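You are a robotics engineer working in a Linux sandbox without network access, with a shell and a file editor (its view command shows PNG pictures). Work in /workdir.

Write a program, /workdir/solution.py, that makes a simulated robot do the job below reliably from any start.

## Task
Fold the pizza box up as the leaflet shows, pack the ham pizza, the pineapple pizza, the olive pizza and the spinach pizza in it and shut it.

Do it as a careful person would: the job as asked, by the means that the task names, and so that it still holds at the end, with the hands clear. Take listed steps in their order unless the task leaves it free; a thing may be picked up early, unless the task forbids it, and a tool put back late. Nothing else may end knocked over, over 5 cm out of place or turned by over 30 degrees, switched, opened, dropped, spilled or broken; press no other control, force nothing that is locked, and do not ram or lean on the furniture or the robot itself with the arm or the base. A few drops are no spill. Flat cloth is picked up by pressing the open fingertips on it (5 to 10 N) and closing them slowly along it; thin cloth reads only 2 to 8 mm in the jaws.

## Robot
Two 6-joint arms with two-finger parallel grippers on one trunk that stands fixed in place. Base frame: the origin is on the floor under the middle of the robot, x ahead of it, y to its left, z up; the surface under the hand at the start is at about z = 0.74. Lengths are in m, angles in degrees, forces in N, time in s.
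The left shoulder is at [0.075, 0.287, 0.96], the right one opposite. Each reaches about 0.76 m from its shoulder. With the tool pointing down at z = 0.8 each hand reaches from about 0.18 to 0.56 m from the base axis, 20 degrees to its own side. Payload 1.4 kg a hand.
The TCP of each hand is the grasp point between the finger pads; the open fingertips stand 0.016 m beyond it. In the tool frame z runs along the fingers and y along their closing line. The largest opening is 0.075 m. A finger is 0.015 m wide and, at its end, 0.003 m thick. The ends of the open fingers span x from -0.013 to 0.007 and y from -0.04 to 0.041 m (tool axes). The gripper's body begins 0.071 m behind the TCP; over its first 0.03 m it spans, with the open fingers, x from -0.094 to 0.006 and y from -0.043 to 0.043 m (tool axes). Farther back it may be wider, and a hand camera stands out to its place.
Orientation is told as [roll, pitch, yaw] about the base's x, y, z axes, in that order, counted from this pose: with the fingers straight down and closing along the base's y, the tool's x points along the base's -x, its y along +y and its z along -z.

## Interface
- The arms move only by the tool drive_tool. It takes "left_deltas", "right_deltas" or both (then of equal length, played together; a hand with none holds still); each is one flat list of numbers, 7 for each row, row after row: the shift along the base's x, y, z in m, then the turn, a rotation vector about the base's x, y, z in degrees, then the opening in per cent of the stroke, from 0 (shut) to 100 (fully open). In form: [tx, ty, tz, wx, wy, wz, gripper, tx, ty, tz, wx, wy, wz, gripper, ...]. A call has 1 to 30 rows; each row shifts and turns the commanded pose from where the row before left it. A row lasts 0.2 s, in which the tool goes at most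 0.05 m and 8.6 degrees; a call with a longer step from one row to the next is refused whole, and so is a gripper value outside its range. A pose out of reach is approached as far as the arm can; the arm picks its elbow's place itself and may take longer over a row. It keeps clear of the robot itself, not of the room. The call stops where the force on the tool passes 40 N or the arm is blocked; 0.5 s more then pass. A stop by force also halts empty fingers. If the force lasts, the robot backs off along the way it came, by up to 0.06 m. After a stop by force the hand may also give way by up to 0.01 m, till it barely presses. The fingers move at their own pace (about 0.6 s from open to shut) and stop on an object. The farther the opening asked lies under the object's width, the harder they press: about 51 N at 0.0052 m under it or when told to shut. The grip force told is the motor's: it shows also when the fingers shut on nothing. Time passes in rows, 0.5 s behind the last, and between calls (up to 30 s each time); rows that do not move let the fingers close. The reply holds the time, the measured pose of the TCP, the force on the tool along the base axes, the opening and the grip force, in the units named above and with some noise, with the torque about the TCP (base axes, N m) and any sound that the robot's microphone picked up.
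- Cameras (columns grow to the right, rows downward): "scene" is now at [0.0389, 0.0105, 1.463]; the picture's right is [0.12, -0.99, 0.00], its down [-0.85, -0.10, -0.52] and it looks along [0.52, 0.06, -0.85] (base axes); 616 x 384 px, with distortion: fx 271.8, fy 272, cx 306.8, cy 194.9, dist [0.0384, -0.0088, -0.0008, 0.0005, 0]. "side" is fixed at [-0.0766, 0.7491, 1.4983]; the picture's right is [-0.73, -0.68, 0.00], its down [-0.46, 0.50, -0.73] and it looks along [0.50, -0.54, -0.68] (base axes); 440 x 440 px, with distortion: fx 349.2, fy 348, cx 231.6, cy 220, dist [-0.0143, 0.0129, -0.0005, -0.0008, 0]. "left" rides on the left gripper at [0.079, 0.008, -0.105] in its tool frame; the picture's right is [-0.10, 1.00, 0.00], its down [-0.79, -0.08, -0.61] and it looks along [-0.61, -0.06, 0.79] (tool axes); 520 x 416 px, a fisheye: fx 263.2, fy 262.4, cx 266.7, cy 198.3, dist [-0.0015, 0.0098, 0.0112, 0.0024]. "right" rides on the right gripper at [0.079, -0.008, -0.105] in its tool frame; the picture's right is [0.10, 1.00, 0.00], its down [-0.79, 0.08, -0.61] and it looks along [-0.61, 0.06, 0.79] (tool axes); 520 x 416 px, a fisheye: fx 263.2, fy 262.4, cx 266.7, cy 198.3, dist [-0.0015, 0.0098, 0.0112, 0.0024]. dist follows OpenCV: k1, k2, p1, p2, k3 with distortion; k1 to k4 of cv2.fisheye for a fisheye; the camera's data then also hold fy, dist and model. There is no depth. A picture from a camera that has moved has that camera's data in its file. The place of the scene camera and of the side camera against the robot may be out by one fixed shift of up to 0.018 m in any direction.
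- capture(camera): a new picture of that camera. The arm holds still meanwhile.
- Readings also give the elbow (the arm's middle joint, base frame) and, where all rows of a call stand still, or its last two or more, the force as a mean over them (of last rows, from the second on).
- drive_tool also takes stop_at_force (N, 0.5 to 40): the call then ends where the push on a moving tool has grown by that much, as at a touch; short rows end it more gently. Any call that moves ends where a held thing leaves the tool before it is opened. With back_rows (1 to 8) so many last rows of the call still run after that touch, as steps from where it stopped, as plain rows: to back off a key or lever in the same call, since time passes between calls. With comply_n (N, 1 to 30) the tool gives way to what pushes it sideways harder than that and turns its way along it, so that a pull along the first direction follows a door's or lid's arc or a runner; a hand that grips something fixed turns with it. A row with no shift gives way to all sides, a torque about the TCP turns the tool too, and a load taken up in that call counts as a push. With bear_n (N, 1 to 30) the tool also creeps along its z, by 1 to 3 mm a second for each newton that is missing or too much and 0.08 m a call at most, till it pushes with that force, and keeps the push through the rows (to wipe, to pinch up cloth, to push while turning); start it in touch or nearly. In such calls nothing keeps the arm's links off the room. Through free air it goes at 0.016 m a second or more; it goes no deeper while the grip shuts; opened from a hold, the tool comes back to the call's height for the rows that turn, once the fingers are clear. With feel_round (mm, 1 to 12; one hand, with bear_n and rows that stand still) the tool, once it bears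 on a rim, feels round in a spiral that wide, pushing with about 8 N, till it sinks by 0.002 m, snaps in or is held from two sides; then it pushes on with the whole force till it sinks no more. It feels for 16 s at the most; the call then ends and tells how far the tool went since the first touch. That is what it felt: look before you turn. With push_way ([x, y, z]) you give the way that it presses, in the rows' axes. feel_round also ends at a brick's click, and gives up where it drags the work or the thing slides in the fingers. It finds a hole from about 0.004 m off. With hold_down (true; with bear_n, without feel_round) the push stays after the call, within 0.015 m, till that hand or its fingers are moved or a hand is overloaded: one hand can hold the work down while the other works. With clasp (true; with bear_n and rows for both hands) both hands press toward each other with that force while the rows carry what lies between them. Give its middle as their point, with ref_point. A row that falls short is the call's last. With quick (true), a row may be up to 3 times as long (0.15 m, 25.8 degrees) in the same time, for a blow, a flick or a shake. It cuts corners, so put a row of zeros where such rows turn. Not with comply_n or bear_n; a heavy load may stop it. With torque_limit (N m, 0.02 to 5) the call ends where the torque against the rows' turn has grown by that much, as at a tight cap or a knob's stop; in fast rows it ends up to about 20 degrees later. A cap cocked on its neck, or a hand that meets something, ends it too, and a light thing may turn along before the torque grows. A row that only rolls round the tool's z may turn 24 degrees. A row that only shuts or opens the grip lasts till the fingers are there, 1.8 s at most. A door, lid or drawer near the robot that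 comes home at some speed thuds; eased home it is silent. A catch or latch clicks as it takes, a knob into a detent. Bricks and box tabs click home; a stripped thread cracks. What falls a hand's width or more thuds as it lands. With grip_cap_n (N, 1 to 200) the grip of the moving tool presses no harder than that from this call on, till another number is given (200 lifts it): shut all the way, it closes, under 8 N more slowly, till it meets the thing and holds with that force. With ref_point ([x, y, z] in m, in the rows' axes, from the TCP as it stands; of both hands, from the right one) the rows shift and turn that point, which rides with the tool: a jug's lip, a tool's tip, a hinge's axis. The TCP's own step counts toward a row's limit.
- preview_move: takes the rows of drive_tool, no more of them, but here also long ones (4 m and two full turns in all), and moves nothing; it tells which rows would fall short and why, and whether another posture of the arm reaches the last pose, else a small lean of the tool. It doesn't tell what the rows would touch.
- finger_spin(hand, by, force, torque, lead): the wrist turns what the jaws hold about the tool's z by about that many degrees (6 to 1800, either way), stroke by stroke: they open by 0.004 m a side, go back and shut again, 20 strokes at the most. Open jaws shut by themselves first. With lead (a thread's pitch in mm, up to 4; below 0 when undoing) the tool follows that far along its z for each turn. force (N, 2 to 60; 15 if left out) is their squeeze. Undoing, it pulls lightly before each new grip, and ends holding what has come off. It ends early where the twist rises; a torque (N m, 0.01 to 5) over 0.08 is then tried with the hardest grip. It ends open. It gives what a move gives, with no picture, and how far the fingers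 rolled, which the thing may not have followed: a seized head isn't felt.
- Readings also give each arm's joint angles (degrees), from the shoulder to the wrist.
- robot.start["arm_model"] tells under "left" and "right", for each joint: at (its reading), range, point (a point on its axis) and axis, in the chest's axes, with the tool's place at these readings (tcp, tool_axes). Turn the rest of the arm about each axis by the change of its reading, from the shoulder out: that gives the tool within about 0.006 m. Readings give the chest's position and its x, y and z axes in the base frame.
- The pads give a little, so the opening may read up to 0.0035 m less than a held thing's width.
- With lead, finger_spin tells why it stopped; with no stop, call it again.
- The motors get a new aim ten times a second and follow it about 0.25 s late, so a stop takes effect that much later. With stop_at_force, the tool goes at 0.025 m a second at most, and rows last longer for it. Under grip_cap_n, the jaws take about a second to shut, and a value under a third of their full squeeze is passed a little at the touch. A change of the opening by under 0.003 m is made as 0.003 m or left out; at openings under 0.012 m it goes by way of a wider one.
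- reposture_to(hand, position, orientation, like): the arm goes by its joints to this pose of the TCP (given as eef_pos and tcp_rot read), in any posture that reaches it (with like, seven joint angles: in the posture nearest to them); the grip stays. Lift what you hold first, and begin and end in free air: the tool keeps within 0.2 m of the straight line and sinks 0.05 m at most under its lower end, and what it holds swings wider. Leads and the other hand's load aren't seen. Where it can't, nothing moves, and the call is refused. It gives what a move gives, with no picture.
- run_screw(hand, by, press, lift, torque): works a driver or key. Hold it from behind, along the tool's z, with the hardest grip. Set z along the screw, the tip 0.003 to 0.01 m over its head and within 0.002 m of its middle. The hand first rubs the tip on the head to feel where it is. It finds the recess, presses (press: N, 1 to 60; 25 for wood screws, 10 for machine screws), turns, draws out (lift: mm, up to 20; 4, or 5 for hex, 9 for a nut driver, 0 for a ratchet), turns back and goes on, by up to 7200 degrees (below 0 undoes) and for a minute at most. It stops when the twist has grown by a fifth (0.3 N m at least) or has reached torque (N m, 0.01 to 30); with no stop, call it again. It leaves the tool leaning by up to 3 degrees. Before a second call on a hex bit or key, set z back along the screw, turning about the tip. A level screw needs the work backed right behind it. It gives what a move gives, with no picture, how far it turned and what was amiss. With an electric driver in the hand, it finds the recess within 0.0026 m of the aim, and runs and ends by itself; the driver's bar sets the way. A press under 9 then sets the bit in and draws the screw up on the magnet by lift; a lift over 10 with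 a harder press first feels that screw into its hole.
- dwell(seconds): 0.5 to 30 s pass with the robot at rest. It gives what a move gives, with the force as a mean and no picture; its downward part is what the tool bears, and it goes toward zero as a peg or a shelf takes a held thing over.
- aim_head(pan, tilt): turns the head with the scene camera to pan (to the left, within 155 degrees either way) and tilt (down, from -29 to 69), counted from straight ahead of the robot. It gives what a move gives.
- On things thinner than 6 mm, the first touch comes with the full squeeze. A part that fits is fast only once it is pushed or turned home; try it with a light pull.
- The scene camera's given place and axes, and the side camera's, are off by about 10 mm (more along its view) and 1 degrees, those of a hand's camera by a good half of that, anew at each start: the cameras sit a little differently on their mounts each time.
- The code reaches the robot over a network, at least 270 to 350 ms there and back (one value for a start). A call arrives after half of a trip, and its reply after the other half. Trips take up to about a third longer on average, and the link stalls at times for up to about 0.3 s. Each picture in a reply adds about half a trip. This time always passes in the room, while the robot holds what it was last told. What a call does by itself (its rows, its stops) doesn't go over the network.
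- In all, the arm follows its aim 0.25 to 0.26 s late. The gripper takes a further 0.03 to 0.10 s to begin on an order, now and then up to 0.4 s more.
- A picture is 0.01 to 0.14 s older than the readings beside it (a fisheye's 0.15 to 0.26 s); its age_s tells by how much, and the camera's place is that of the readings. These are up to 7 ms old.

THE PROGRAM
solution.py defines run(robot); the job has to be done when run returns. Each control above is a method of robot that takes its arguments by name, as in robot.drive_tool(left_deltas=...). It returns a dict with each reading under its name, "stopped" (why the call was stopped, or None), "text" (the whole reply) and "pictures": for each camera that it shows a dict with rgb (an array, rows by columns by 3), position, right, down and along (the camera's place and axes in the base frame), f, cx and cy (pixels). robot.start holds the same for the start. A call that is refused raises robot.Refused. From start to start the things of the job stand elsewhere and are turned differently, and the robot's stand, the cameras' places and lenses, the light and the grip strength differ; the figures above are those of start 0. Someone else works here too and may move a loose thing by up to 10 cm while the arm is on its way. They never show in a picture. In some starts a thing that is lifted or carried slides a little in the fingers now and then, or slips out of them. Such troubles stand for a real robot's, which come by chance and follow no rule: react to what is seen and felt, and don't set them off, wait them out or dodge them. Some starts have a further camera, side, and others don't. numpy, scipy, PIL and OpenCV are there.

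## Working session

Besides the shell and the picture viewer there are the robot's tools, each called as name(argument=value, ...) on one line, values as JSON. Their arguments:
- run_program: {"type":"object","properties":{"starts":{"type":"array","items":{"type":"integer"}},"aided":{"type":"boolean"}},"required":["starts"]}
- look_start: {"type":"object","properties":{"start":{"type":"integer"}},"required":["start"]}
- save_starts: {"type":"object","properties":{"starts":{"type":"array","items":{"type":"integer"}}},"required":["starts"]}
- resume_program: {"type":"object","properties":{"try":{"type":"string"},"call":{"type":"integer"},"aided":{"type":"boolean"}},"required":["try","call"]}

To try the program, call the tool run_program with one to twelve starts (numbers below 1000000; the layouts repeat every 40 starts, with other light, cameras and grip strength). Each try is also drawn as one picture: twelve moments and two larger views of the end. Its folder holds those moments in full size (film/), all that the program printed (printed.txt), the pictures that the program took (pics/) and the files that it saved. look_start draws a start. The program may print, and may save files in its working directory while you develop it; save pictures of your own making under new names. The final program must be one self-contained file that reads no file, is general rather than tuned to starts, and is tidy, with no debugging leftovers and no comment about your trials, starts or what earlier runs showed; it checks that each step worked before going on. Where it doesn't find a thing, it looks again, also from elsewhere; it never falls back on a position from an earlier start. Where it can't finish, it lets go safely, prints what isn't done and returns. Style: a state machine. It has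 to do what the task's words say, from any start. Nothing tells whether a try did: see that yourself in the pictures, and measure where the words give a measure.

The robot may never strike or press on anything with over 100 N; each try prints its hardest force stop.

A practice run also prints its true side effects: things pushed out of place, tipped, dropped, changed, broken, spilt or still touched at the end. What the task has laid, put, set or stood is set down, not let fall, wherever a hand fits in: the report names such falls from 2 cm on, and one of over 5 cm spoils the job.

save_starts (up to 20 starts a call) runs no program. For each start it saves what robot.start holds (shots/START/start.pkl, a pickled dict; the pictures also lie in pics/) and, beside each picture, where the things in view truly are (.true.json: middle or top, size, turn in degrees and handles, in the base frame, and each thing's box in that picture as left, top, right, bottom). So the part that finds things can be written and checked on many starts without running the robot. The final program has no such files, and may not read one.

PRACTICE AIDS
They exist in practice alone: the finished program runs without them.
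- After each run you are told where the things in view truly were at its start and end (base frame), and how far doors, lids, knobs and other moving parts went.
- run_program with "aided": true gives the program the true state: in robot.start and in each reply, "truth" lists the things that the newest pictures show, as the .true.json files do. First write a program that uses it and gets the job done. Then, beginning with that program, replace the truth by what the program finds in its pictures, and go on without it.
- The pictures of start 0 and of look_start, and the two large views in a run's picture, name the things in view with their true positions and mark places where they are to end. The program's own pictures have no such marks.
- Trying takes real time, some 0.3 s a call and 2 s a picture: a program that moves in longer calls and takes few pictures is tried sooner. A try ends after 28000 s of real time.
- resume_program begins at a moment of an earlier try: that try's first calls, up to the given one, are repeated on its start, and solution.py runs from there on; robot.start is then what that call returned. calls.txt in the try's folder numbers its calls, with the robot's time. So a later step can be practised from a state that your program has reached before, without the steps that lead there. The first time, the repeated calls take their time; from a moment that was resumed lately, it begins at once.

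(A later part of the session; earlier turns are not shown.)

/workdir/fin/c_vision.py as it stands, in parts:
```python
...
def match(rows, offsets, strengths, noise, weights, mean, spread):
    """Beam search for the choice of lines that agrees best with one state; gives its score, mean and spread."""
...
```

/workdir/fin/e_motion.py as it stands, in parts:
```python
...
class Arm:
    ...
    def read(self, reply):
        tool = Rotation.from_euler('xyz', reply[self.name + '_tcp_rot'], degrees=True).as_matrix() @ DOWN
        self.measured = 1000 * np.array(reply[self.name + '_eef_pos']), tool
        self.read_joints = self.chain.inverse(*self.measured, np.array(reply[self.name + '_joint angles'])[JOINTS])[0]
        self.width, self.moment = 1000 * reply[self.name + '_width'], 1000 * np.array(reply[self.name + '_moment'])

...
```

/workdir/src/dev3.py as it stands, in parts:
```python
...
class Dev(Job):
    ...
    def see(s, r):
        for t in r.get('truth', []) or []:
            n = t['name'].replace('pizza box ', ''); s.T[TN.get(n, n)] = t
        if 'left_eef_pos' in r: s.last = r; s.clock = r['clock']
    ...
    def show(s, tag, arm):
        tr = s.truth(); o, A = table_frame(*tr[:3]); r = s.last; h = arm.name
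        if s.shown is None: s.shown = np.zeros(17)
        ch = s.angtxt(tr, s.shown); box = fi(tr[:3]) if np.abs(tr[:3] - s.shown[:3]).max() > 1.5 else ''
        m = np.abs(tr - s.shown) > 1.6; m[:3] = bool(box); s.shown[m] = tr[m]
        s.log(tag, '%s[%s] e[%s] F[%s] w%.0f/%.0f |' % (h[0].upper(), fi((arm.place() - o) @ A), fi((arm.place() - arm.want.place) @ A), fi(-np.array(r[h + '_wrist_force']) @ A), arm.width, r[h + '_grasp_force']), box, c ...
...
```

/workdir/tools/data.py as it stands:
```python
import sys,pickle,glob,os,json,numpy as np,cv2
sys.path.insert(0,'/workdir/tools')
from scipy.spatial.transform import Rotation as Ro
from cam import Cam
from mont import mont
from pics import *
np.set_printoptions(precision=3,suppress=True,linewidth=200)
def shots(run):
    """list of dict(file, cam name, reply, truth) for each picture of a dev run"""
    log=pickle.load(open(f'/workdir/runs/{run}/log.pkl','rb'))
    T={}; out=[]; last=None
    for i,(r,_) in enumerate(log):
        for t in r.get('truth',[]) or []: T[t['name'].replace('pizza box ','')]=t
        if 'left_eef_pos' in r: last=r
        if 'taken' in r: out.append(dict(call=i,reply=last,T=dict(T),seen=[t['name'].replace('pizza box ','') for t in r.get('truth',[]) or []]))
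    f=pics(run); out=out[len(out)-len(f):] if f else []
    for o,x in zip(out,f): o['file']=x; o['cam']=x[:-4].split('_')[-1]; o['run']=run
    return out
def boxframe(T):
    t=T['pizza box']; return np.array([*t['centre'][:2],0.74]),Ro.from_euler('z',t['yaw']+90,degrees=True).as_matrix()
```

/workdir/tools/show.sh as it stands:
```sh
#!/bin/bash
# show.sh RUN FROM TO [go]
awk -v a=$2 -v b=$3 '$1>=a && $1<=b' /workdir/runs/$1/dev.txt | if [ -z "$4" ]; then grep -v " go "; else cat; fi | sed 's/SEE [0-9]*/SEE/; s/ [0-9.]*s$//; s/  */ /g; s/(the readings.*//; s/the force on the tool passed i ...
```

```bash
cd /workdir; cat > tools/b.sh <<'EOF'
#!/bin/bash
# b.sh RUN_startS FROM TO : only lines where something changed
/workdir/tools/show.sh $1 $2 $3 $4 | grep -v "LEVEL\|CHECKP" | awk '/ARRANGE|CARRY|!!|SETB|==/ {print; next} /SEE/ {sub(/err.*/,""); print; next} { n=split($0,a,"|"); if (length(a[2])>2) print }' | cut -c1-130
EOF
chmod +x tools/b.sh; for s in 6 15 16 19 24 25 28 23; do echo "== $s"; awk '/ARRANGE Flap left wing/{f=1} f' runs/074_start$s/dev.txt | grep "CARRY\|ARRANGE\|!!\|SETBACK" | head -12 | cut -c1-150 | sed 's/  */ /g'; done
```

```text
== 6
617 ARRANGE Flap left wing 1 room 21
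679 CARRY [160. 200. 10.] [45. 94. 28.]
686 !! ed as far as the arm can: row 5 (row 5: the arm would meet the robot's body; short by 0.009 m and 1.0 degrees)
686 SETBACK
687 !! ed as far as the arm can: row 5 (row 5: the arm would meet the robot's body; short by 0.036 m and 1.0 degrees)
688 !! ed as far as the arm can: row 5 (row 5: the arm would meet the robot's body; short by 0.035 m and 1.0 degrees)
689 !! ed as far as the arm can: row 5 (row 5: the arm would meet the robot's body; short by 0.028 m and 1.0 degrees)
693 ARRANGE Flap right wing 0 room 19
757 ARRANGE Flap flap 2 room 12
892 SETBACK
898 CARRY [180. 340. 30.] [35. 94. 28.]
904 SETBACK
== 15
651 ARRANGE Flap left wing 1 room 21
713 CARRY [160. 200. 10.] [200. 90.5 22. ]
724 ARRANGE Flap right wing 0 room 19
787 ARRANGE Flap flap 2 room 13
883 SETBACK
889 CARRY [360. 200. 0.] [35. 94. 28.]
895 SETBACK
902 CARRY [280. 120. -30.] [-35. 94. 28.]
908 SETBACK
910 CARRY [340. 160. -20.] [250. 90.5 22. ]
911 !! as far as the arm can: row 13 (row 13: the arm would meet the robot's body; short by 0.009 m and 3.0 degrees)
911 SETBACK
== 16
645 ARRANGE Flap left wing 1 room 22
692 CARRY [160. 200. 10.] [45. 94. 28.]
700 !! ed as far as the arm can: row 3 (row 3: the arm would meet the robot's body; short by 0.027 m and 0.0 degrees)
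700 SETBACK
701 !! ed as far as the arm can: row 5 (row 5: the arm would meet the robot's body; short by 0.034 m and 1.0 degrees)
702 !! ed as far as the arm can: row 4 (row 4: the arm would meet the robot's body; short by 0.033 m and 1.0 degrees)
703 !! ed as far as the arm can: row 4 (row 4: the arm would meet the robot's body; short by 0.035 m and 1.0 degrees)
707 ARRANGE Flap right wing 0 room 19
770 ARRANGE Flap flap 2 room 12
810 SETBACK
817 CARRY [160. 120. 10.] [35. 94. 28.]
823 SETBACK
== 19
683 ARRANGE Flap left wing 1 room 21
720 !! stopped in row 10 (left hand): the held thing left the tool; the commanded pose is now the
761 CARRY [160. 200. 10.] [45. 94. 28.]
768 !! ed as far as the arm can: row 8 (row 8: the arm would meet the robot's body; short by 0.011 m and 1.0 degrees)
768 SETBACK
769 !! ed as far as the arm can: row 5 (row 5: the arm would meet the robot's body; short by 0.035 m and 1.0 degrees)
770 !! ed as far as the arm can: row 5 (row 5: the arm would meet the robot's body; short by 0.033 m and 1.0 degrees)
771 !! ed as far as the arm can: row 5 (row 5: the arm would meet the robot's body; short by 0.035 m and 1.0 degrees)
775 ARRANGE Flap right wing 0 room 19
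813 SETBACK
819 CARRY [160. 340. 0.] [35. 94. 28.]
825 SETBACK
== 24
614 ARRANGE Flap left wing 1 room 22
651 !! stopped in row 17 (left hand): the held thing left the tool; the commanded pose is now the
662 CARRY [160. 200. 10.] [45. 94. 28.]
670 !! ed as far as the arm can: row 4 (row 4: the arm would meet the robot's body; short by 0.016 m and 0.0 degrees)
670 SETBACK
676 ARRANGE Flap right wing 0 room 19
754 ARRANGE Flap flap 2 room 10
849 SETBACK
855 CARRY [160. 20. -30.] [-35. 94. 28.]
861 SETBACK
864 CARRY [320. 80. 10.] [250. 90.5 22. ]
865 !! hed as far as the arm can: row 8 (row 8: the arm would meet the robot's body; short by 0.02 m and 0.0 degrees)
== 25
613 ARRANGE Flap left wing 1 room 22
690 CARRY [160. 200. 10.] [45. 94. 28.]
698 !! ed as far as the arm can: row 3 (row 3: the arm would meet the robot's body; short by 0.026 m and 0.0 degrees)
698 SETBACK
699 !! ed as far as the arm can: row 4 (row 4: the arm would meet the robot's body; short by 0.034 m and 1.0 degrees)
700 !! ed as far as the arm can: row 5 (row 5: the arm would meet the robot's body; short by 0.034 m and 1.0 degrees)
701 !! ed as far as the arm can: row 4 (row 4: the arm would meet the robot's body; short by 0.035 m and 1.0 degrees)
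705 CARRY [460. 240. -30.] [-35. 94. 28.]
706 !! ed as far as the arm can: row 1 (row 1: the arm would meet the robot's body; short by 0.035 m and 1.0 degrees)
706 SETBACK
707 !! ed as far as the arm can: row 4 (row 4: the arm would meet the robot's body; short by 0.034 m and 1.0 degrees)
708 !! ed as far as the arm can: row 4 (row 4: the arm would meet the robot's body; short by 0.034 m and 1.0 degrees)
== 28
616 ARRANGE Flap left wing 1 room 22
694 CARRY [160. 200. 10.] [200. 90.5 22. ]
705 ARRANGE Flap right wing 0 room 19
821 SETBACK
827 ARRANGE Flap right wing 0 room 19
902 ARRANGE Flap flap 2 room 13
983 SETBACK
989 CARRY [220. 340. 30.] [35. 94. 28.]
995 SETBACK
999 CARRY [340. 140. 20.] [45. 94. 28.]
1005 SETBACK
1011 CARRY [380. 320. -10.] [ 0. 94. 28.]
== 23
601 ARRANGE Flap left wing 1 room 21
638 !! stopped in row 7 (left hand): the held thing left the tool; the commanded pose is now the 
664 CARRY [160. 200. 10.] [200. 90.5 22. ]
675 ARRANGE Flap right wing 0 room 20
723 ARRANGE Flap flap 2 room 13
806 CARRY [360. 140. 10.] [200. 90.5 22. ]
817 ARRANGE BackWall 0 room 23
836 CARRY [360. 140. 10.] [35. 94. 28.]
847 ARRANGE Slot 1 room 8
873 ARRANGE Slot 0 room 26
894 ARRANGE Slot 0 room 37
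915 ARRANGE Slot 0 room 38
```

```bash
cd /workdir; tools/b.sh 074_start6 757 892 | head -60; echo; tools/b.sh 074_start24 754 850 | head -40
```

```text
757 ARRANGE Flap flap 2 room 12
763 SEE left flap sh 0.85 1.00 a=0 
770 do L[297 5 2] e[0 3 -1] F[-5 1 -8] w19/0 | 162 213 10 
771 do L[309 -1 88] e[10 -4 -2] F[-1 1 3] w75/0 | 160 212 10 
777 SEE left flap sh 0.86 0.98 a=0 
788 do L[297 5 2] e[-3 3 -1] F[-4 0 -9] w26/0 | 151 214 9 rbe=92 flap=3
789 do L[311 -3 91] e[10 -5 1] F[0 0 2] w73/0 | 149 213 9 
795 SEE left flap sh 0.84 1.00 a=3 
801 do L[301 1 2] e[-3 4 -1] F[-5 0 -8] w19/0 | 136 214 9 
808 SEE left flap sh 0.81 0.94 a=2 
817 do L[296 1 2] e[-2 3 -1] F[-4 0 -7] w19/0 | 127 216 8 lbe=95 flap=5
818 do L[308 -3 91] e[8 -2 1] F[0 0 3] w73/0 | 125 215 8 
824 SEE left flap sh 0.81 1.00 a=5 
831 do L[296 3 2] e[-5 3 -1] F[-5 0 -6] w17/0 | 114 218 7 
832 do L[312 -4 92] e[9 -4 2] F[1 0 3] w73/0 | 111 218 7 
838 SEE left flap sh 0.77 0.99 a=6 
849 do L[303 3 2] e[-3 4 -1] F[-4 0 -6] w12/0 | 95 222 6 flap=9
850 do L[322 -7 92] e[14 -6 2] F[0 0 2] w75/0 | 93 222 6 
856 SEE left flap sh 0.76 1.00 a=8 
867 do L[305 2 2] e[-8 4 -1] F[-5 0 -9] w36/12 | 69 227 5 flap=35
868 do L[315 1 93] e[6 -1 3] F[2 1 3] w73/0 | 74 228 4 flap=12
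874 SEE left flap sh 0.73 1.00 a=12 
879 do L[302 3 2] e[-5 3 -1] F[-4 0 -13] w36/14 | 45 231 3 bw=-3 flap=44
880 do L[310 -2 91] e[10 -7 1] F[1 1 3] w73/0 | 53 232 2 lid=-2 flap=23
886 SEE left flap FAIL 
892 SEE left flap FAIL 
892 SETBACK

754 ARRANGE Flap flap 2 room 10
760 SEE left flap sh 0.86 1.00 a=-2 
767 do L[276 17 2] e[2 -2 -1] F[-6 0 -8] w14/0 | 173 261 10 flap=5
768 do L[288 16 88] e[12 -2 -2] F[0 2 2] w74/0 | 171 261 10 
774 SEE left flap sh 0.87 1.00 a=7 
781 do L[276 14 1] e[-3 -1 -2] F[-6 1 -9] w30/0 | 164 262 10 
788 SEE left flap sh 0.85 0.94 a=5 
797 do L[284 14 1] e[-3 0 -2] F[-5 0 -7] w23/0 | 148 264 9 flap=8
804 SEE left flap sh 0.84 0.98 a=6 
812 do L[284 14 1] e[-8 -1 -2] F[-5 -1 -10] w36/11 | 127 268 7 flap=31
813 do L[297 12 89] e[12 -5 -1] F[1 1 2] w73/0 | 135 268 7 flap=9
819 SEE left flap sh 0.81 0.96 a=11 
824 do L[270 12 0] e[-9 1 -3] F[0 2 -16] w9/0 | 115 270 6 
825 do L[357 4 120] e[85 -14 30] F[1 1 3] w74/0 | 121 269 5 
831 SEE left flap sh 0.91 0.97 a=12 
836 do L[274 10 5] e[-16 2 2] F[2 0 -10] w0/45 | 93 261 7 bw=-3 lid=-2
837 do L[325 76 110] e[62 7 20] F[0 1 2] w73/0 | 108 292 -12 
843 SEE left flap FAIL 
849 SEE left flap FAIL 
849 SETBACK
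```

```bash
cd /workdir; tools/show.sh 074_start6 757 771 go; tools/show.sh 074_start23 723 805 | grep -v SEE | head -50; cat tools/vis.py | head -30
```

```text
757 CHECKPOINT LID_EDGES
757 ARRANGE Flap flap 2 room 12
758 go L[254 3 99] e[5 3 4] F[-6 4 0] w73/0 | 
761 go L[335 3 102] e[6 4 7] F[10 -2 1] w73/0 | 
763 SEE left flap sh 0.85 1.00 a=0 err [ 4.1 2.1 -0.4] rs+3 lfe-4 rfe-7 wt-3
764 go L[300 -2 66] e[4 -1 3] F[8 -3 0] w73/0 | 
765 do L[300 -1 26] e[4 0 3] F[0 1 -2] w73/0 | 
766 do L[297 1 10] e[1 2 2] F[-1 -1 -1] w73/0 | 
767 do L[318 2 3] e[6 3 4] F[-9 1 0] w67/0 | 
768 do L[315 2 2] e[3 3 0] F[-8 -1 -13] w67/0 | 
769 do L[315 2 1] e[3 3 -1] F[3 -3 -16] w67/0 | 
769 LEVEL 3.1 0.76
770 do L[297 5 2] e[0 3 -1] F[-5 1 -8] w19/0 | 162 213 10 
771 do L[309 -1 88] e[10 -4 -2] F[-1 1 3] w75/0 | 160 212 10 
723 CHECKPOINT LID_EDGES
723 ARRANGE Flap flap 2 room 13
731 do L[296 -9 17] e[-3 -7 -5] F[4 0 -2] w73/0 | 
732 do L[301 -2 9] e[2 0 1] F[0 0 -2] w73/0 | 
733 do L[322 -1 2] e[8 1 3] F[-9 3 -1] w67/0 | 
734 do L[319 -2 1] e[5 0 -1] F[-6 0 -13] w67/0 | 
735 do L[319 -2 1] e[5 0 -1] F[3 -1 -18] w67/0 | 
735 LEVEL 3.1 0.73
736 do L[303 -2 1] e[3 0 -2] F[-6 1 -8] w26/0 | 148 207 11 flap=13
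737 do L[314 -4 90] e[12 -1 0] F[0 1 2] w74/0 | 146 206 11 
745 do L[286 -8 25] e[-1 -3 -4] F[-1 0 -2] w74/0 | 
746 do L[290 -6 10] e[3 -1 2] F[-1 0 -4] w74/0 | 
747 do L[287 -6 2] e[4 -1 -1] F[-7 0 -11] w74/0 | 
748 do L[308 -3 0] e[-3 -1 -3] F[-2 -1 -16] w35/9 | 117 203 10 lbe=95 rbe=91 flap=45
749 do L[319 -10 91] e[10 -8 1] F[1 0 2] w73/0 | 119 203 10 flap=20
757 do L[284 -9 29] e[-2 -3 -6] F[-1 -1 -2] w73/0 | 
758 do L[284 -5 9] e[-1 1 1] F[0 0 -2] w73/0 | 
759 do L[282 -6 1] e[0 0 -2] F[-6 -1 -12] w73/0 | 
760 do L[307 -2 1] e[-1 0 -2] F[-5 -1 -14] w35/6 | 92 200 9 flap=58
761 do L[316 -9 88] e[9 -6 -2] F[1 0 2] w73/0 | rw=90 flap=31
769 do L[296 -12 18] e[-2 -4 -5] F[0 -1 -3] w73/0 | 
770 do L[297 -8 8] e[-1 0 0] F[-1 1 -3] w73/0 | 
771 do L[317 -8 1] e[3 0 2] F[-1 -1 -5] w67/0 | 
772 do L[315 -9 1] e[2 0 -1] F[-6 1 -13] w67/0 | 
773 do L[315 -9 1] e[2 -1 -1] F[3 -2 -19] w67/0 | 
774 do L[315 -9 1] e[2 -1 -1] F[-7 2 -14] w67/0 | 
775 do L[315 -9 1] e[2 -1 -1] F[4 -4 -19] w67/0 | 
776 do L[315 -9 1] e[2 -1 -1] F[-6 1 -15] w67/0 | 
776 LEVEL 2.6 0.40
777 do L[306 -4 2] e[4 1 -1] F[-6 1 -6] w3/21 | 84 202 8 flap=116
778 do L[311 -5 89] e[10 -6 -1] F[1 2 2] w73/0 | flap=59
792 do L[281 -8 50] e[-3 -5 -7] F[1 -1 -1] w73/0 | 
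793 do L[282 -3 8] e[-3 0 0] F[-1 0 -2] w73/0 | 
794 do L[280 -8 1] e[-2 0 -2] F[-6 1 -9] w73/0 | 
795 do L[280 -5 0] e[-2 4 -3] F[-4 -1 -13] w11/9 | 82 203 8 flap=154
797 do L[290 -2 9] e[8 3 6] F[-3 -2 -13] w3/20 | 82 199 8 flap=136
798 do L[287 -11 2] e[0 -6 -1] F[-1 1 -3] w48/0 | 78 198 8 rw=82 flap=87
799 do L[296 -10 90] e[9 -5 0] F[2 0 3] w74/0 | 
805 == LID_EDGES 1818s [78 198 8] lw=80 rw=82 flap=86
import sys; sys.path.insert(0,'/workdir/tools')
from data import *
import types
for f in sorted(glob.glob('/workdir/fin/[a-h]_*.py')): exec(compile(open(f).read(),f,'exec'))
TN={'left lid wing':'left wing','right lid wing':'right wing','lid flap':'flap'}
def truth_state(T):
    t=T['pizza box']; T={TN.get(k,k):v for k,v in T.items()}
    return np.r_[1000*np.array(t['centre'][:2]),(t['yaw']+90+180)%360-180,[T[n]['now'] if n in T else 0 for n in NAMES[1:]]]
def chains(run):
    st=pickle.load(open(f'/workdir/runs/{run}/log.pkl','rb'))[0][0]
    return {h:Chain(st['arm_model'][h],np.array(st['chest position'])) for h in HANDS}
def picture(s,ch):
    d=json.load(open(s['file'][:-4]+'.json')); d['rgb']=cv2.imread(s['file'])[:,:,::-1].copy(); h=s['cam']; arm=None
    if h in HANDS:
        r=s['reply']; tool=Rotation.from_euler('xyz',r[h+'_tcp_rot'],degrees=True).as_matrix()@DOWN
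        arm=types.SimpleNamespace(chain=ch[h],read_joints=ch[h].inverse(1000*np.array(r[h+'_eef_pos']),tool,np.array(r[h+'_joint angles'])[JOINTS])[0])
    return Picture(h,d,arm)
def draw(b,pic,state,scale=1.5,gamma=1):
    m=b.measure(pic,state,8); o,A=b.frame(state); t,s,_,_=BLANK.pose(o,A,state[FOLDS]); P,ac,seen,wood,faint=BLANK.marks(t,s,pic.eye)
    im=(pic.rgb[:,:,::-1]*(0.7+0.3*pic.clear[...,None])).astype(np.uint8); im=cv2.resize(im,None,fx=scale,fy=scale,interpolation=cv2.INTER_CUBIC)
    uv=(pic.project(P)+0.5)*scale-0.5
    for i in range(len(P)):
        for k in range(0,8,3):
            if seen[i,k]: cv2.circle(im,tuple(np.int32(np.clip(uv[i,k],-1e3,1e4)*4)),3,(255,0,0) if wood[i] else (0,160,0) if faint[i] else (255,0,255),-1,cv2.LINE_AA,2)
    return im
```

```bash
cd /workdir; tools/show.sh 074_start31 512 549 | grep -v CHECKP; tools/show.sh 074_start15 523 560 | grep -v CHECKP
```

```text
512 SEE left front wall sh 0.87 0.88 a=33 err [ 8. -7.8 -0.9] ls+3 wt-10 iw+8
512 == FRONT_WALL 1179s [458 133 10] rs=81 fw=33
513 ARRANGE FrontWall 0 room 18
519 SEE left front wall sh 0.92 0.93 a=32 err [ 8.8 -7.6 -0.9] wt-6 iw+6
521 do R[-7 -45 4] e[-9 -4 -8] F[-5 -3 -1] w0/46 | 
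522 do R[-3 -44 -5] e[-5 -7 -8] F[2 3 -19] w0/46 | 
524 do L[-129 43 12] e[0 2 -2] F[3 -2 -4] w73/0 | 
525 do L[-113 40 14] e[0 -1 0] F[5 -3 -2] w73/0 | 
526 do L[-104 41 24] e[2 0 3] F[3 1 7] w73/1 | fw=48
527 do L[-102 42 23] e[-2 1 -3] F[6 -3 -3] w73/1 | 
528 do L[-98 42 26] e[-3 1 -3] F[9 -3 -4] w73/1 | fw=58
529 do L[-88 42 29] e[1 1 0] F[11 -2 -2] w74/2 | rs=81 lfe=87 rfe=87 fw=77
530 do L[-82 42 30] e[2 1 1] F[12 -3 0] w74/3 | lfe=91 rfe=90 fw=91
531 do L[-82 42 31] e[2 1 2] F[12 -3 -1] w74/2 | 
532 do L[-84 40 32] e[5 3 3] F[3 -1 -4] w51/0 | 462 134 8 
533 do L[-87 40 31] e[0 1 2] F[2 -1 4] w43/0 | lfe=88 rfe=88 fw=82 iw=92
534 do L[-84 39 31] e[2 0 3] F[2 -1 2] w36/1 | rfe=95 fw=89 iw=100
535 do L[-83 39 29] e[4 1 2] F[8 -4 -8] w30/2 | rs=83 lfe=91 rfe=91 fw=91 wt=9 iw=113
536 do L[-83 38 31] e[4 0 6] F[8 -3 -12] w26/6 | wt=14 iw=116
537 do L[-83 39 30] e[4 1 8] F[7 -4 -18] w22/14 | ls=85 rs=85 wt=24 iw=119
538 do L[-83 38 25] e[3 0 7] F[4 -3 -20] w17/11 | ls=87 rs=87 wt=37 iw=124
539 do L[-73 38 2] e[7 0 -1] F[1 1 -21] w22/30 | 
540 do R[-4 -80 76] e[-4 1 -12] F[0 0 2] w0/46 | 
542 !! CLICK CLICK
542 do L[-79 -72 53] e[-2 3 -1] F[2 -2 -31] w13/0 | ls=89 rs=89 wt=84 iw=97
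543 do L[-49 -72 150] e[6 -1 1] F[0 -1 3] w75/0 | 440 128 8 wt=86 iw=93
549 SEE left front wall sh 0.85 0.78 a=88 err [ 8.8 -8.3 -0.4] rs-5 lfe-6 rfe-9 wt+5
549 == LOCK 1261s [440 128 8] ls=89 rs=89 lfe=90 rfe=90 fw=89 wt=86 iw=93
523 SEE left front wall sh 0.86 0.77 a=32 err [11.7 -4.8 -1.4] wt-8 iw+12 lw+3
523 == FRONT_WALL 1181s [456 147 13] rs=80 fw=32
524 CARRY [460. 120. 10.] [35. 94. 28.]
527 SEE left sh 0.98 err [12.6 -4.8 -1.2] wt-8 iw+12
529 do L[49 87 21] e[1 1 -7] F[-1 1 -2] w40/0 | 
530 do L[50 88 25] e[1 -3 -3] F[-9 3 2] w2/25 | 456 142 13 ls=89
531 do L[49 87 25] e[2 -2 -3] F[-9 3 2] w2/24 | 449 123 11 
532 do L[55 85 93] e[8 -4 0] F[1 0 3] w26/0 | ls=84
535 SEE left sh 0.97 err [13.2 -6. -0.6] lfe-3 wt-9 iw+12
535 ARRANGE FrontWall 0 room 23
541 SEE left front wall sh 0.86 0.71 a=32 err [12.1 -6.9 -0.6] wt-4 iw+12
543 do R[0 -42 1] e[-5 0 -11] F[-1 0 2] w0/42 | 
544 do R[4 -42 -5] e[-1 -5 -8] F[-1 1 -13] w0/42 | 
546 do L[-124 42 8] e[2 2 -6] F[3 -2 -3] w74/0 | 
547 do L[-107 36 15] e[3 -4 0] F[5 -3 -3] w74/0 | fw=36
548 do L[-100 39 21] e[3 -2 0] F[2 -1 6] w75/1 | fw=46
549 do L[-98 38 23] e[-1 -2 -3] F[2 -2 5] w75/1 | fw=50
550 do L[-93 39 26] e[0 -1 -2] F[8 -5 -3] w75/2 | fw=61
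551 do L[-89 40 25] e[0 0 -5] F[9 -3 -3] w75/2 | 451 124 11 rfe=83 fw=65
552 do L[-89 40 25] e[2 6 -5] F[9 -2 -4] w75/2 | 457 126 8 
553 do L[-87 40 22] e[-1 4 -7] F[10 -3 -4] w75/1 | 
554 do L[-94 40 17] e[-4 6 -12] F[1 0 -1] w50/8 | 460 127 7 rfe=81 fw=48 wt=-1 iw=101
555 do L[-93 39 17] e[-6 5 -12] F[0 0 11] w48/28 | wt=-2 iw=105
556 do L[-96 39 15] e[-9 5 -13] F[-1 0 2] w48/27 | fw=50 wt=1 iw=108
557 do L[-94 39 17] e[-8 4 -10] F[2 -2 0] w48/27 | 458 126 7 rfe=92 fw=58
558 do L[-92 40 19] e[-6 4 -6] F[5 -3 -3] w48/26 | rs=81 rfe=101 fw=64
559 do L[-95 40 18] e[-8 4 -4] F[5 -4 -4] w48/26 | ls=87 rs=88 fw=66 iw=113
560 do L[-96 40 19] e[-10 4 1] F[5 -3 -8] w48/26 | ls=90 rs=92 lfe=92 fw=70 wt=3 iw=118
560 SETBACK
```

```bash
cd /workdir; cat > tools/locks.py <<'EOF'
import sys,re,glob
run=sys.argv[1]
for d in sorted(glob.glob(f'runs/{run}_start*'),key=lambda d:int(d.split('start')[1])):
    L=open(d+'/dev.txt').read().splitlines(); ang={}; out=None; k=0
    for l in L:
        if '|' in l:
            for a,v in re.findall(r'(\w+)=(-?\d+)',l.split('|')[1]): ang[a]=int(v)
        if 'ARRANGE FrontWall' in l: out=[]; k=0; start=dict(ang); see=None; continue
        if out is None: continue
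        if ' SEE ' in l and see is None: see=re.search(r'a=(-?\d+) err \[(.*?)\]',l); see=see and (see[1],' '.join('%d'%round(float(x)) for x in see[2].split()))
        m=re.match(r'\d+ do L\[(.*?)\] e\[(.*?)\].* w(\d+)/',l)
        if m:
            k+=1
            if k in (8,9,10,12): out.append('[%s]e[%s]w%s f%d t%d i%d'%(m[1].split()[0]+' '+m[1].split()[2],' '.join(m[2].split()[::2]),m[3],ang['fw'],ang.get('wt',0),ang['iw']))
        if 'SETBACK' in l or '== LOCK' in l:
            print(d.split('start')[1],'f%d t%d i%d'%(start['fw'],start.get('wt',0),start['iw']),see,' '.join(out),'OK' if '==' in l else 'x wt%d'%ang.get('wt',0)); out=None
EOF
python3 tools/locks.py 074
```

```text
6 f34 t32 i59 ('36', '2 1 0') [-87 32]e[5 3]w74 f91 t32 i59 [-93 30]e[1 1]w50 f82 t32 i59 [-90 32]e[3 3]w43 f86 t32 i59 [-89 31]e[4 4]w30 f90 t37 i87 OK
11 f32 t5 i80 ('29', '-10 6 0') [-108 20]e[-2 -9]w75 f55 t5 i80 x wt5
11 f32 t5 i80 ('28', '-10 6 0') [-111 21]e[-2 -8]w75 f55 t5 i80 [-112 16]e[-3 -13]w49 f46 t5 i86 [-112 16]e[-5 -13]w48 f46 t0 i92 [-117 12]e[-10 -15]w48 f53 t6 i96 x wt6
11 f34 t6 i80 ('13', '-11 7 1')  x wt6
12 f34 t8 i70 ('33', '7 8 2') [-94 24]e[-2 -5]w75 f60 t8 i70 [-101 20]e[-5 -9]w50 f47 t8 i75 [-101 20]e[-6 -9]w48 f47 t1 i88 [-105 17]e[-11 -10]w48 f50 t9 i91 x wt10
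12 f34 t8 i71 ('23', '6 6 2')  x wt8
12 f31 t8 i71 ('35', '7 6 1') [-94 28]e[0 -1]w75 f68 t8 i71 [-102 22]e[-6 -7]w51 f46 t8 i82 [-102 22]e[-7 -7]w49 f48 t0 i93 [-104 21]e[-9 -6]w49 f52 t7 i96 x wt10
15 f32 t1 i91 ('32', '12 -7 -1') [-87 22]e[-1 -7]w75 f65 t1 i91 [-94 17]e[-4 -12]w50 f48 t-1 i101 [-93 17]e[-6 -12]w48 f48 t-2 i105 [-94 17]e[-8 -10]w48 f58 t1 i108 x wt3
15 f38 t3 i91 ('36', '12 -6 -1') [-85 25]e[-1 -4]w75 f73 t3 i91 [-90 20]e[-3 -9]w50 f56 t3 i106 [-90 20]e[-5 -9]w47 f56 t-3 i115 [-89 21]e[-4 -6]w44 f63 t-3 i121 x wt1
15 f40 t1 i91 ('39', '11 -7 -1') [-80 24]e[1 -5]w75 f84 t1 i91 [-82 23]e[2 -6]w48 f82 t1 i97 [-83 26]e[0 -3]w43 f80 t1 i104 [-79 26]e[3 -1]w29 f89 t3 i126 OK
16 f32 t20 i61 ('24', '0 2 1') [-99 31]e[2 2]w75 f72 t20 i61 [-105 27]e[-1 -2]w52 f60 t16 i90 [-104 27]e[-2 -2]w51 f62 t12 i95 [-104 28]e[-2 1]w43 f66 t12 i110 x wt6
16 f43 t19 i67 ('39', '-1 3 0') [-90 32]e[3 3]w75 f90 t19 i67 [-94 27]e[2 -2]w50 f84 t19 i70 [-93 31]e[2 2]w42 f86 t19 i74 [-91 31]e[4 4]w29 f91 t22 i96 OK
19 f33 t53 i37 ('32', '5 -4 0') [-94 28]e[0 -1]w75 f65 t53 i37 [-93 27]e[2 -2]w51 f71 t56 i41 [-95 31]e[0 2]w44 f71 t56 i46 [-88 28]e[7 1]w29 f84 t73 i56 x wt89
19 f50 t53 i43 ('54', '5 -2 -1') [-85 32]e[2 3]w75 f88 t51 i43 [-89 27]e[0 -2]w52 f80 t51 i43 [-90 29]e[0 0]w43 f80 t56 i43 [-87 25]e[2 -2]w29 f87 t73 i61 x wt69
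19 f90 t69 i105 None  x wt69
23 f36 t10 i74 ('31', '5 -4 0') [-86 26]e[1 -3]w73 f88 t10 i74 [-88 26]e[3 -3]w48 f88 t10 i78 [-89 27]e[0 -2]w41 f83 t12 i91 [-87 26]e[3 -1]w30 f89 t16 i114 OK
24 f32 t6 i78 ('25', '-9 12 2') [-99 33]e[5 4]w73 f89 t6 i78 [-103 30]e[3 1]w49 f84 t6 i86 [-104 32]e[2 3]w41 f82 t8 i99 [-102 26]e[3 -1]w29 f89 t10 i123 x wt45
24 f52 t23 i79 ('53', '-10 11 2') [-100 30]e[2 1]w75 f90 t23 i79 [-107 26]e[-2 -3]w50 f77 t23 i82 [-104 29]e[0 0]w42 f82 t23 i86 [-103 26]e[1 -1]w31 f87 t26 i107 OK
25 f36 t5 i76 ('33', '-2 4 0') [-95 26]e[2 -3]w75 f77 t5 i76 [-103 17]e[-4 -12]w50 f47 t5 i90 [-103 17]e[-6 -12]w48 f47 t0 i99 [-106 15]e[-9 -12]w48 f54 t5 i102 x wt5
25 f41 t5 i76 ('45', '-1 5 0') [-89 26]e[3 -3]w75 f89 t5 i76 [-93 26]e[3 -3]w48 f89 t5 i85 [-92 27]e[3 -2]w42 f89 t5 i94 [-91 29]e[3 2]w30 f89 t11 i111 x wt37
25 f87 t47 i95 ('56', '-2 4 0') [-93 27]e[0 -2]w75 f80 t34 i70 [-95 24]e[-1 -5]w50 f76 t34 i70 [-94 26]e[1 -3]w42 f83 t34 i72 [-94 21]e[1 -6]w30 f88 t43 i98 OK
27 f37 t6 i78 ('36', '1 -6 -1') [-92 30]e[3 1]w74 f83 t6 i78 [-92 30]e[4 1]w50 f83 t6 i82 [-91 33]e[4 4]w42 f87 t6 i86 [-89 33]e[6 6]w28 f90 t12 i106 x wt45
27 f52 t35 i77 ('54', '0 -6 -1') [-90 30]e[3 1]w75 f88 t30 i69 [-93 25]e[1 -4]w51 f81 t30 i69 [-92 28]e[1 -1]w42 f84 t30 i74 [-92 28]e[2 1]w29 f88 t37 i96 x wt54
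27 f52 t37 i77 ('57', '2 -7 -1') [-91 28]e[1 -1]w75 f86 t33 i69 [-95 25]e[0 -4]w50 f79 t33 i69 [-92 27]e[1 -2]w42 f84 t33 i72 [-92 24]e[2 -3]w28 f88 t43 i96 x wt57
28 f33 t6 i80 ('28', '15 -10 -1') [-87 23]e[-4 -6]w75 f62 t6 i80 [-91 18]e[-6 -11]w50 f49 t3 i90 [-91 18]e[-8 -11]w49 f49 t-1 i96 [-93 17]e[-10 -10]w48 f56 t5 i99 x wt7
28 f34 t6 i80 ('31', '15 -10 -1') [-86 24]e[-3 -5]w75 f63 t6 i80 [-92 19]e[-6 -10]w50 f48 t3 i91 [-92 19]e[-9 -10]w49 f48 t-1 i98 [-94 18]e[-12 -9]w49 f55 t5 i101 x wt7
28 f35 t6 i80 ('26', '15 -10 -1') [-82 27]e[1 -2]w75 f77 t6 i80 [-91 20]e[-5 -9]w49 f52 t6 i104 [-90 20]e[-8 -9]w46 f52 t-1 i117 [-90 21]e[-7 -6]w45 f62 t-1 i120 x wt4
31 f34 t4 i87 ('32', '9 -8 -1') [-82 31]e[2 2]w74 f91 t4 i87 [-84 32]e[5 3]w51 f91 t4 i87 [-87 31]e[0 2]w43 f82 t4 i92 [-83 29]e[4 2]w30 f91 t9 i113 OK
```

```bash
cd /workdir; cat > tools/st.py <<'EOF'
"""st.py RUN panelabbr 'panel name' : one line per start with strokes: seen angle > (true max) true rest, box shift"""
import sys,re,glob
run,ab,name=sys.argv[1:4]
for d in sorted(glob.glob(f'runs/{run}_start*'),key=lambda d:int(d.split('start')[1])):
    ang={}; on=False; out=[]; box=None; b0=None; mx=0; lev=''; w=99
    for l in open(d+'/dev.txt'):
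        if '|' in l:
            t=l.split('|')[1]
            for a,v in re.findall(r'(\w+)=(-?\d+)',t): ang[a]=int(v)
            m=re.match(r' (-?\d+) (-?\d+) (-?\d+)',t)
            if m: box=tuple(map(int,m.groups()))
            mx=max(mx,ang.get(ab,0)); m=re.search(r' w(\d+)/',l); w=min(w,int(m[1]))
        if 'ARRANGE' in l:
            on=(' '+name+' ' in l)
            if on: out.append('<%s %s>'%(l.split()[-3],'%d,%d'%box[:2] if box else '')); b0=None
        if on and 'LEVEL' in l: lev='L'
        if on and 'SEE' in l:
            m=re.search(r'a=(-?\d+)',l)
            if b0 and w<70: out.append('%s^%d w%d %d%s%s%s'%(lev,mx,w,ang.get(ab,0),'(%s)'%m[1] if m and abs(int(m[1])-ang.get(ab,0))>3 else '','t%d'%ang.get('wt',0) if ab=='iw' and ang.get('wt',0)>9 else '','' if max(abs(box[0]-b0[0]),abs(box[1]-b0[1]))<8 else ' d%+d%+d'%(box[0]-b0[0],box[1]-b0[1])))
            b0=box; mx=0; lev=''; w=99
    print(d.split('start')[1],' | '.join(out))
EOF
python3 tools/st.py 074 iw 'inner wall'; echo; python3 tools/st.py 074 fw 'front wall'
```

```text
6 <1 432,124> | L^21 w48 4 | L^29 w47 8 | ^47 w42 20 d+12+8 | ^56 w39 26(19) d+14+9 | ^68 w38 33(37) d+10+3 | ^33 w2 33 d-31-27 | <1 438,120> | ^101 w3 59(76)t19 d+10+8 | ^59 w2 59t19 d-20-10 | <1 444,121> | ^59 w2 59t31 d-20-6
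11 <1 445,98> | L^20 w49 5 | L^29 w50 8(12) | ^46 w42 20 d+12+8 | ^57 w40 26(17) d+14+7 | ^67 w38 32 d+10+3 | ^134 w2 79(85) d+8+2
12 <1 413,140> | L^22 w48 5 | L^29 w47 9 d+9+2 | ^46 w42 20(24) d+17+9 | ^20 w2 20 d-14-2 | <1 429,150> | ^66 w38 31 d+14+12 | ^119 w2 70(79) d+16+5 | ^70 w2 70 d-54-26 | <1 428,154> | ^70 w2 70 d-22-6
15 <1 427,142> | L^0 w24 0 | L^25 w47 6(10) | ^45 w40 18(22) d+12+8 | ^59 w41 27 d+10+5 | ^27 w2 27 d-21-10 | <1 426,146>
16 <1 439,98> | L^0 w22 0 | L^19 w48 3 | L^28 w50 8(13) | ^47 w41 20(25) d+8+7 | ^59 w41 27 d+14+9 | ^100 w3 59(78)t19 d+10+5 | ^104 w3 61(81)t19 d+8+2
19 <1 435,100> | L^0 w40 0(4) | L^21 w48 4(11) | ^38 w45 15(20) d+8+5 | ^53 w40 23(18) d+13+7 | ^65 w37 30(14) d+9+5 | ^74 w5 40(66)t26 | ^55 w4 40(96)t52 d+9+5
23 <1 432,163> | L^23 w48 5 | L^29 w47 10 | ^47 w42 19 d+11+5 | ^56 w41 25(14) d+12+13 | ^66 w38 31 d+8+11 | ^124 w3 74 d+12+10 | ^74 w2 74 d-45-37 | <1 433,169> | ^114 w2 74(80) d+17+6 | ^74 w2 74 d-39-36
24 <1 450,128> | L^23 w56 5 | L^29 w48 8(14) | ^42 w46 17(23) d+16+2 | ^52 w41 23 d+21+0 | ^23 w2 23 d-38-64 | <1 446,68> | ^132 w2 78(85) d+14+3
25 <1 444,78> | L^0 w28 0 | L^20 w48 4(8) | L^28 w47 8(12) | ^43 w46 17(23) | ^138 w2 75(82) d+12+10
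27 <1 444,33> | L^19 w48 3(9) | ^36 w45 13 d+13+12 | ^47 w42 20 d+14+13 | ^58 w40 26(22) d+12+8 | ^26 w2 26 d-67-38 | <1 420,29>
28 <1 408,169> | L^21 w48 4 | L^29 w47 8 | ^48 w41 20 d+14+2 | ^20 w2 20 d-6-9 | <1 427,165> | ^135 w3 80 d+8+3 | ^80 w2 80 d-19-9
31 <1 433,123> | L^22 w48 4 | L^30 w47 9 | ^47 w41 20(12) d+10+6 | ^20 w2 20 d-17-2 | <1 432,129> | ^28 w2 28 d-11-4 | <1 435,129>

6 <0 439,122> | L^32 w48 10 | ^53 w55 26(31) | ^66 w60 34(41)
11 <0 489,121> | L^32 w52 12 | ^42 w55 24 | ^63 w58 32 | ^32 w2 32 d-30-13
12 <0 429,154> | L^30 w42 7 | L^40 w52 17(13) | ^65 w54 34
15 <0 436,147> | L^32 w51 12 | ^32 w54 26 d+9+2 | ^62 w60 30(26) | ^70 w58 32 | ^32 w2 32 d-8-24
16 <0 472,125> | L^31 w48 9 | ^51 w56 26 | ^62 w60 32 | ^32 w3 32 d-8-8
19 <0 476,129> | L^32 w39 9(5) | L^41 w45 18(3) | L^52 w44 23 | ^64 w56 33 | ^33 w2 33
23 <0 432,147> | L^32 w51 10 | ^43 w54 20 | ^61 w58 31(25) | ^67 w59 31(25) | ^71 w58 36(30)
24 <0 481,78> | L^32 w51 13 | ^56 w55 28 | ^25 w2 25 d-56-17 | <0 445,68>
25 <0 458,92> | L^32 w50 9 | ^57 w57 29(24) | ^71 w58 36 | ^36 w2 36
27 <0 437,35> | L^32 w52 12 | ^58 w55 29(20) | ^72 w58 37
28 <0 431,169> | L^33 w52 13 | ^46 w56 22 | ^63 w56 33 | ^33 w2 33
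31 <0 440,128> | L^32 w52 13(8) | L^46 w51 20(12) | ^62 w56 32 | ^34 w60 34 d+15+5
```

```bash
cd /workdir; python3 tools/st.py 074 ls 'left side'; echo; python3 tools/st.py 074 rs 'right side';  echo; python3 tools/st.py 074 lw 'left wing' | head -8;  echo; python3 tools/st.py 074 rw 'right wing' | cut -c1-200
```

```text
6 <1 351,187> | L^13 w24 13 | ^57 w43 26 | ^68 w42 32 d-1-12 | ^139 w2 82 d-3-10 | ^133 w4 82 d+0-13
11 <1 374,179> | L^14 w42 14 | ^52 w45 28 d-2-12 | ^144 w3 85
12 <1 364,240> | L^10 w38 10(6) d+1-11 | L^45 w44 18(25) | ^60 w43 28 d+0-11 | ^144 w2 86
15 <1 431,226> | L^14 w41 14 | ^54 w44 28 d+2-10 | ^71 w40 34 d+2-12 | ^141 w2 84 d+2-15
16 <1 410,139> | L^34 w44 12 | ^54 w44 24 | ^65 w42 31 d+1-11 | ^131 w4 78 d+4-20 | ^132 w4 78(74) d+5-22 | ^132 w4 79 d+5-22 | ^90 w3 79 d-64+218
19 <0 441,204> | L^39 w54 15 | ^56 w43 31 d+3-12 | ^127 w5 75 d+4-28 | <1 448,163>
23 <2 298,182> | L^37 w50 13 | ^55 w46 30 d+2-14 | ^142 w2 85 | ^89 w2 85 d-2+41
24 <2 331,151> | L^14 w7 14(9) | ^58 w46 30 d-3-12 | ^142 w2 84 d-1-10
25 <1 383,164> | L^40 w52 14 | ^54 w43 24 d-3-14 | ^65 w41 32 d-1-13 | ^138 w3 82 d+1-15 | ^133 w3 82 d+1-23
27 <3 392,43> | <3 392,43> | <3 393,44> | <3 392,44> | <3 395,40> | <3 397,32> | ^88 w2 74 d+9+79 | <1 408,98>
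28 <0 430,242> | L^14 w36 14 | ^57 w43 27 d+0-12 | ^142 w2 84
31 <1 362,171> | L^14 w29 14 | ^56 w44 26 d-2-12 | ^81 w48 40 | ^138 w2 82 d-1-12

6 <1 346,142> | L^11 w43 11 | ^48 w45 24 d+2+15 | ^74 w47 37 | ^141 w2 84 d+3+15 | ^84 w2 84
11 <0 371,160> | L^11 w37 11 | ^60 w50 29 | ^140 w2 83 d+8+17 | ^142 w2 84 | ^84 w2 84 d-42+4
12 <2 364,212> | L^15 w27 15 | ^62 w48 31 d+1+17 | ^140 w2 83 d+6+22 | ^83 w2 83 d-95-32
15 <0 437,187> | L^12 w43 12 | ^50 w43 26(20) d+0+15 | ^70 w38 34(29) d+0+15 | ^141 w2 84 d+1+11 | ^84 w2 84 d-130+24
16 <2 362,271> | L^40 w53 15 | ^58 w45 31(26) d+6+13 | ^138 w3 82 d+8+11 | ^142 w3 85 | ^85 w3 85 d-41-124
19 <0 450,147> | ^49 w44 24(19) d+4+19 | ^64 w42 31 d+3+16 | ^134 w4 79 d+3+15 | ^141 w2 84 d+4+9 | ^84 w2 84 d-153-9
23 <2 299,199> | L^40 w55 15 | ^73 w54 35(31) | ^142 w3 84 d+4+16 | ^84 w2 84 d+13+34
24 <2 326,123> | L^13 w44 13 | ^139 w2 82 d+7+17 | ^140 w2 84 d+6+8 | ^84 w2 84 d+7+9
25 <0 381,95> | L^14 w16 14 | ^50 w43 22 d+3+20 | ^63 w42 30 d+2+13 | ^139 w2 82 d+3+17 | ^82 w2 82 d-68+41
27 <0 406,81> | L^13 w11 13 | ^55 w47 27 d+4+10 | ^72 w39 36 d+6+14 | ^138 w2 82 d+8+16 | ^141 w2 84 d+8+11 | ^84 w2 84 d-120-32
28 <3 431,219> | L^5 w16 5 | L^41 w46 15 | ^57 w43 27 | ^143 w3 85 | ^85 w2 85 d-170-5
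31 <0 359,144> | L^13 w47 13 | ^54 w44 24 d+4+16 | ^64 w42 30 d+5+19 | ^140 w2 83 d+6+20 | ^142 w2 86 d+6+8 | ^86 w2 86 d-93-67

6 <1 205,141> | L^14 w32 14 | ^54 w36 24 | ^139 w3 82 | ^141 w2 84 | ^84 w2 84
11 <1 267,117> | L^14 w30 14 | ^54 w36 26 | ^140 w3 79 | ^144 w3 81 | ^81 w2 81 d-80+84 | ^81 w60 81 | ^81 w60 81
12 <1 262,157> | L^38 w42 14 | ^56 w36 25 | ^138 w3 81 | ^136 w2 80 | ^137 w2 80 | ^80 w2 80 d-75+48 | ^80 w2 80 d+135-49
15 <1 199,144> | L^40 w43 15 | ^79 w45 40 | ^138 w2 82 d-1-12 | ^139 w2 83 d-3-10 | ^89 w2 83 d-38+79
16 <1 228,122> | L^35 w36 12 | ^54 w36 24 | ^139 w3 79(85) | ^79 w3 79 d-50+94
19 <1 208,118> | L^41 w45 16 | ^58 w35 26 | ^140 w2 80 | ^139 w2 80 d+0-8 | ^135 w2 80 | ^80 w2 80
23 <1 197,144> | L^37 w41 13 | ^62 w40 29 | ^140 w3 81 | ^134 w3 81 d-2-9 | ^88 w2 81 d-36+74
24 <1 238,114> | L^35 w36 13 | ^56 w36 27 | ^139 w3 82(86) d+2-8 | ^82 w2 82 d-55+98

6 <0 195,129> | L^14 w36 14 | ^77 w46 38 | ^150 w3 84 | ^150 w4 87
11 
12 
15 <0 154,196> | L^39 w42 14 | ^62 w38 34(29) | ^145 w3 82 | ^146 w3 84 d+0+10
16 <0 171,201> | L^15 w28 15 | ^80 w45 40 | ^144 w3 82 | ^141 w3 84 d+0+8
19 <0 207,88> | L^16 w19 16 | ^60 w38 35 d-118+128
23 <0 153,201> | L^42 w45 17 | ^100 w40 53 | ^157 w6 93
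24 <0 181,196> | L^15 w18 15 d-2+9 | ^64 w41 33 d-2+8 | ^130 w3 77 d-6+22 | ^142 w3 81(77) d+3+11 | ^143 w3 82 d+1+14
25 <0 168,196> | L^14 w10 14 | ^60 w40 33(29) | ^134 w2 80 d+124+261
27 
28 <0 163,190> | L^3 w14 3(9) | ^5 w0 5(13) | ^5 w9 5(11) | ^5 w0 5(9) | ^5 w0 5(9) | ^5 w0 5(11) | ^5 w1 5(9) | ^5 w0 5(9) | ^5 w0 3(7) | <0 164,198> | ^3 w0 3(8) | L^34 w36 16 | ^75 w44 37 | ^140 w3
31 <0 159,202> | L^15 w30 15 | ^61 w38 36 d-6+9 | ^141 w3 82 | ^143 w2 84 d+1+8 | ^84 w2 84 d+3-103
```

```bash
cd /workdir; grep -h "blocked" runs/07[0-4]_start*/dev.txt | wc -l; for f in runs/07[24]_start*/dev.txt; do grep -B1 "blocked" $f | cut -c1-110 | sed "s|^|$(dirname $f | sed 's/runs.//; s/start//') |"; done | grep -v "^.* --$" | head -50; sed -n 579,580p runs/074_start27/calls.txt | cut -c1-300
```

```text
23
072_13 470 do R[-14 -29 29] e[8 2 17] F[1 6 -6] w0/46 | 477 201 -12 
072_13 471 !! stopped in row 7 (right hand): the arm was blocked (hand on something outside); the comman
072_18 570 !! stopped in row 19 (left hand): the held thing left the tool; the commanded pose is now the
072_18 571 !! stopped in row 11 (left hand): the arm was blocked; the commanded pose is now the measured
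072_18 867 do L[292 -9 1] e[1 -2 -2] F[-10 3 -11] w74/0 |  
072_18 868 !! stopped in row 19 (left hand): the arm was blocked (hand on something outside); the comman
072_2 573 !! stopped in row 26 (left hand): the held thing left the tool; the commanded pose is now the
072_2 574 !! stopped in row 5 (left hand): the arm was blocked (hand on something outside); the command
072_2 608 go R[-293 -454 240] e[-1 -2 0] F[-4 3 -2] w75/0 |  
072_2 609 !! stopped in row 28 (left hand): the arm was blocked (hand on something outside); the comman
072_26 734 do L[279 9 1] e[2 0 -2] F[-7 2 -11] w73/0 |  
072_26 735 !! stopped in row 19 (left hand): the arm was blocked; the commanded pose is now the measured
072_26 846 do L[320 16 10] e[-8 6 28] F[6 -4 -12] w74/0 |  flap=21
072_26 847 !! stopped in row 10 (left hand): the arm was blocked (hand on something outside); the comman
072_30 989 do L[220 -61 1] e[-1 -1 -2] F[-3 6 -16] w75/0 |  
072_30 990 !! stopped in row 18 (left hand): the arm was blocked; the commanded pose is now the measured
072_33 842 do L[301 2 5] e[4 3 2] F[-2 0 -11] w73/0 |  
072_33 843 !! stopped in row 19 (left hand): the arm was blocked (hand on something outside); the comman
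072_33 878 do L[253 84 12] e[-9 3 -8] F[2 0 -3] w40/0 |  
072_33 879 !! stopped in row 12 (left hand): the arm was blocked (hand on something outside); the comman
072_33 895 do L[279 75 35] e[15 -2 16] F[4 0 -3] w39/0 |  
072_33 896 !! stopped in row 13 (left hand): the arm was blocked; the commanded pose is now the measured
072_7 658 do R[2 -39 22] e[4 -3 10] F[-3 -1 -2] w0/44 | 458 209 -10 
072_7 659 !! stopped in row 7 (right hand): the arm was blocked (hand on something outside); the comman
072_7 686 do R[4 -33 22] e[7 3 10] F[4 9 -4] w0/41 | 438 221 -11 
072_7 687 !! stopped in row 7 (right hand): the arm was blocked (hand on something outside); the comman
072_7 890 do L[283 -1 2] e[-5 1 -1] F[-7 1 -15] w73/0 |  
072_7 891 !! stopped in row 19 (left hand): the arm was blocked (hand on something outside); the comman
074_25 554 !! stopped in row 27 (left hand): the held thing left the tool; the commanded pose is now the
074_25 555 !! stopped in row 4 (left hand): the arm was blocked (hand on something outside); the command
074_27 578 !! stopped in row 4 (left hand): the held thing left the tool; the commanded pose is now the 
074_27 579 !! stopped in row 26 (left hand): the arm was blocked (hand on something outside); the comman
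074_27 626 go R[-304 -438 241] e[0 -1 1] F[-3 3 -2] w75/0 |  
074_27 627 !! stopped in row 28 (left hand): the arm was blocked (hand on something outside); the comman
074_27 674 go R[-289 -466 237] e[-1 0 -3] F[-3 3 -2] w75/0 |  
074_27 675 !! stopped in row 29 (left hand): the arm was blocked (hand on something outside); the comman
074_27 984 do L[309 -4 97] e[3 0 21] F[2 -1 -3] w75/0 |  bw=25
074_27 985 !! stopped in row 8 (left hand): the arm was blocked (hand on something outside); the command
074_28 602 do R[4 -65 83] e[3 5 -2] F[4 2 2] w0/45 |  
074_28 603 !! stopped in row 25 (right hand): the arm was blocked; the commanded pose is now the measure
579 1277.0 s drive_tool
580 1279.2 s drive_tool
```

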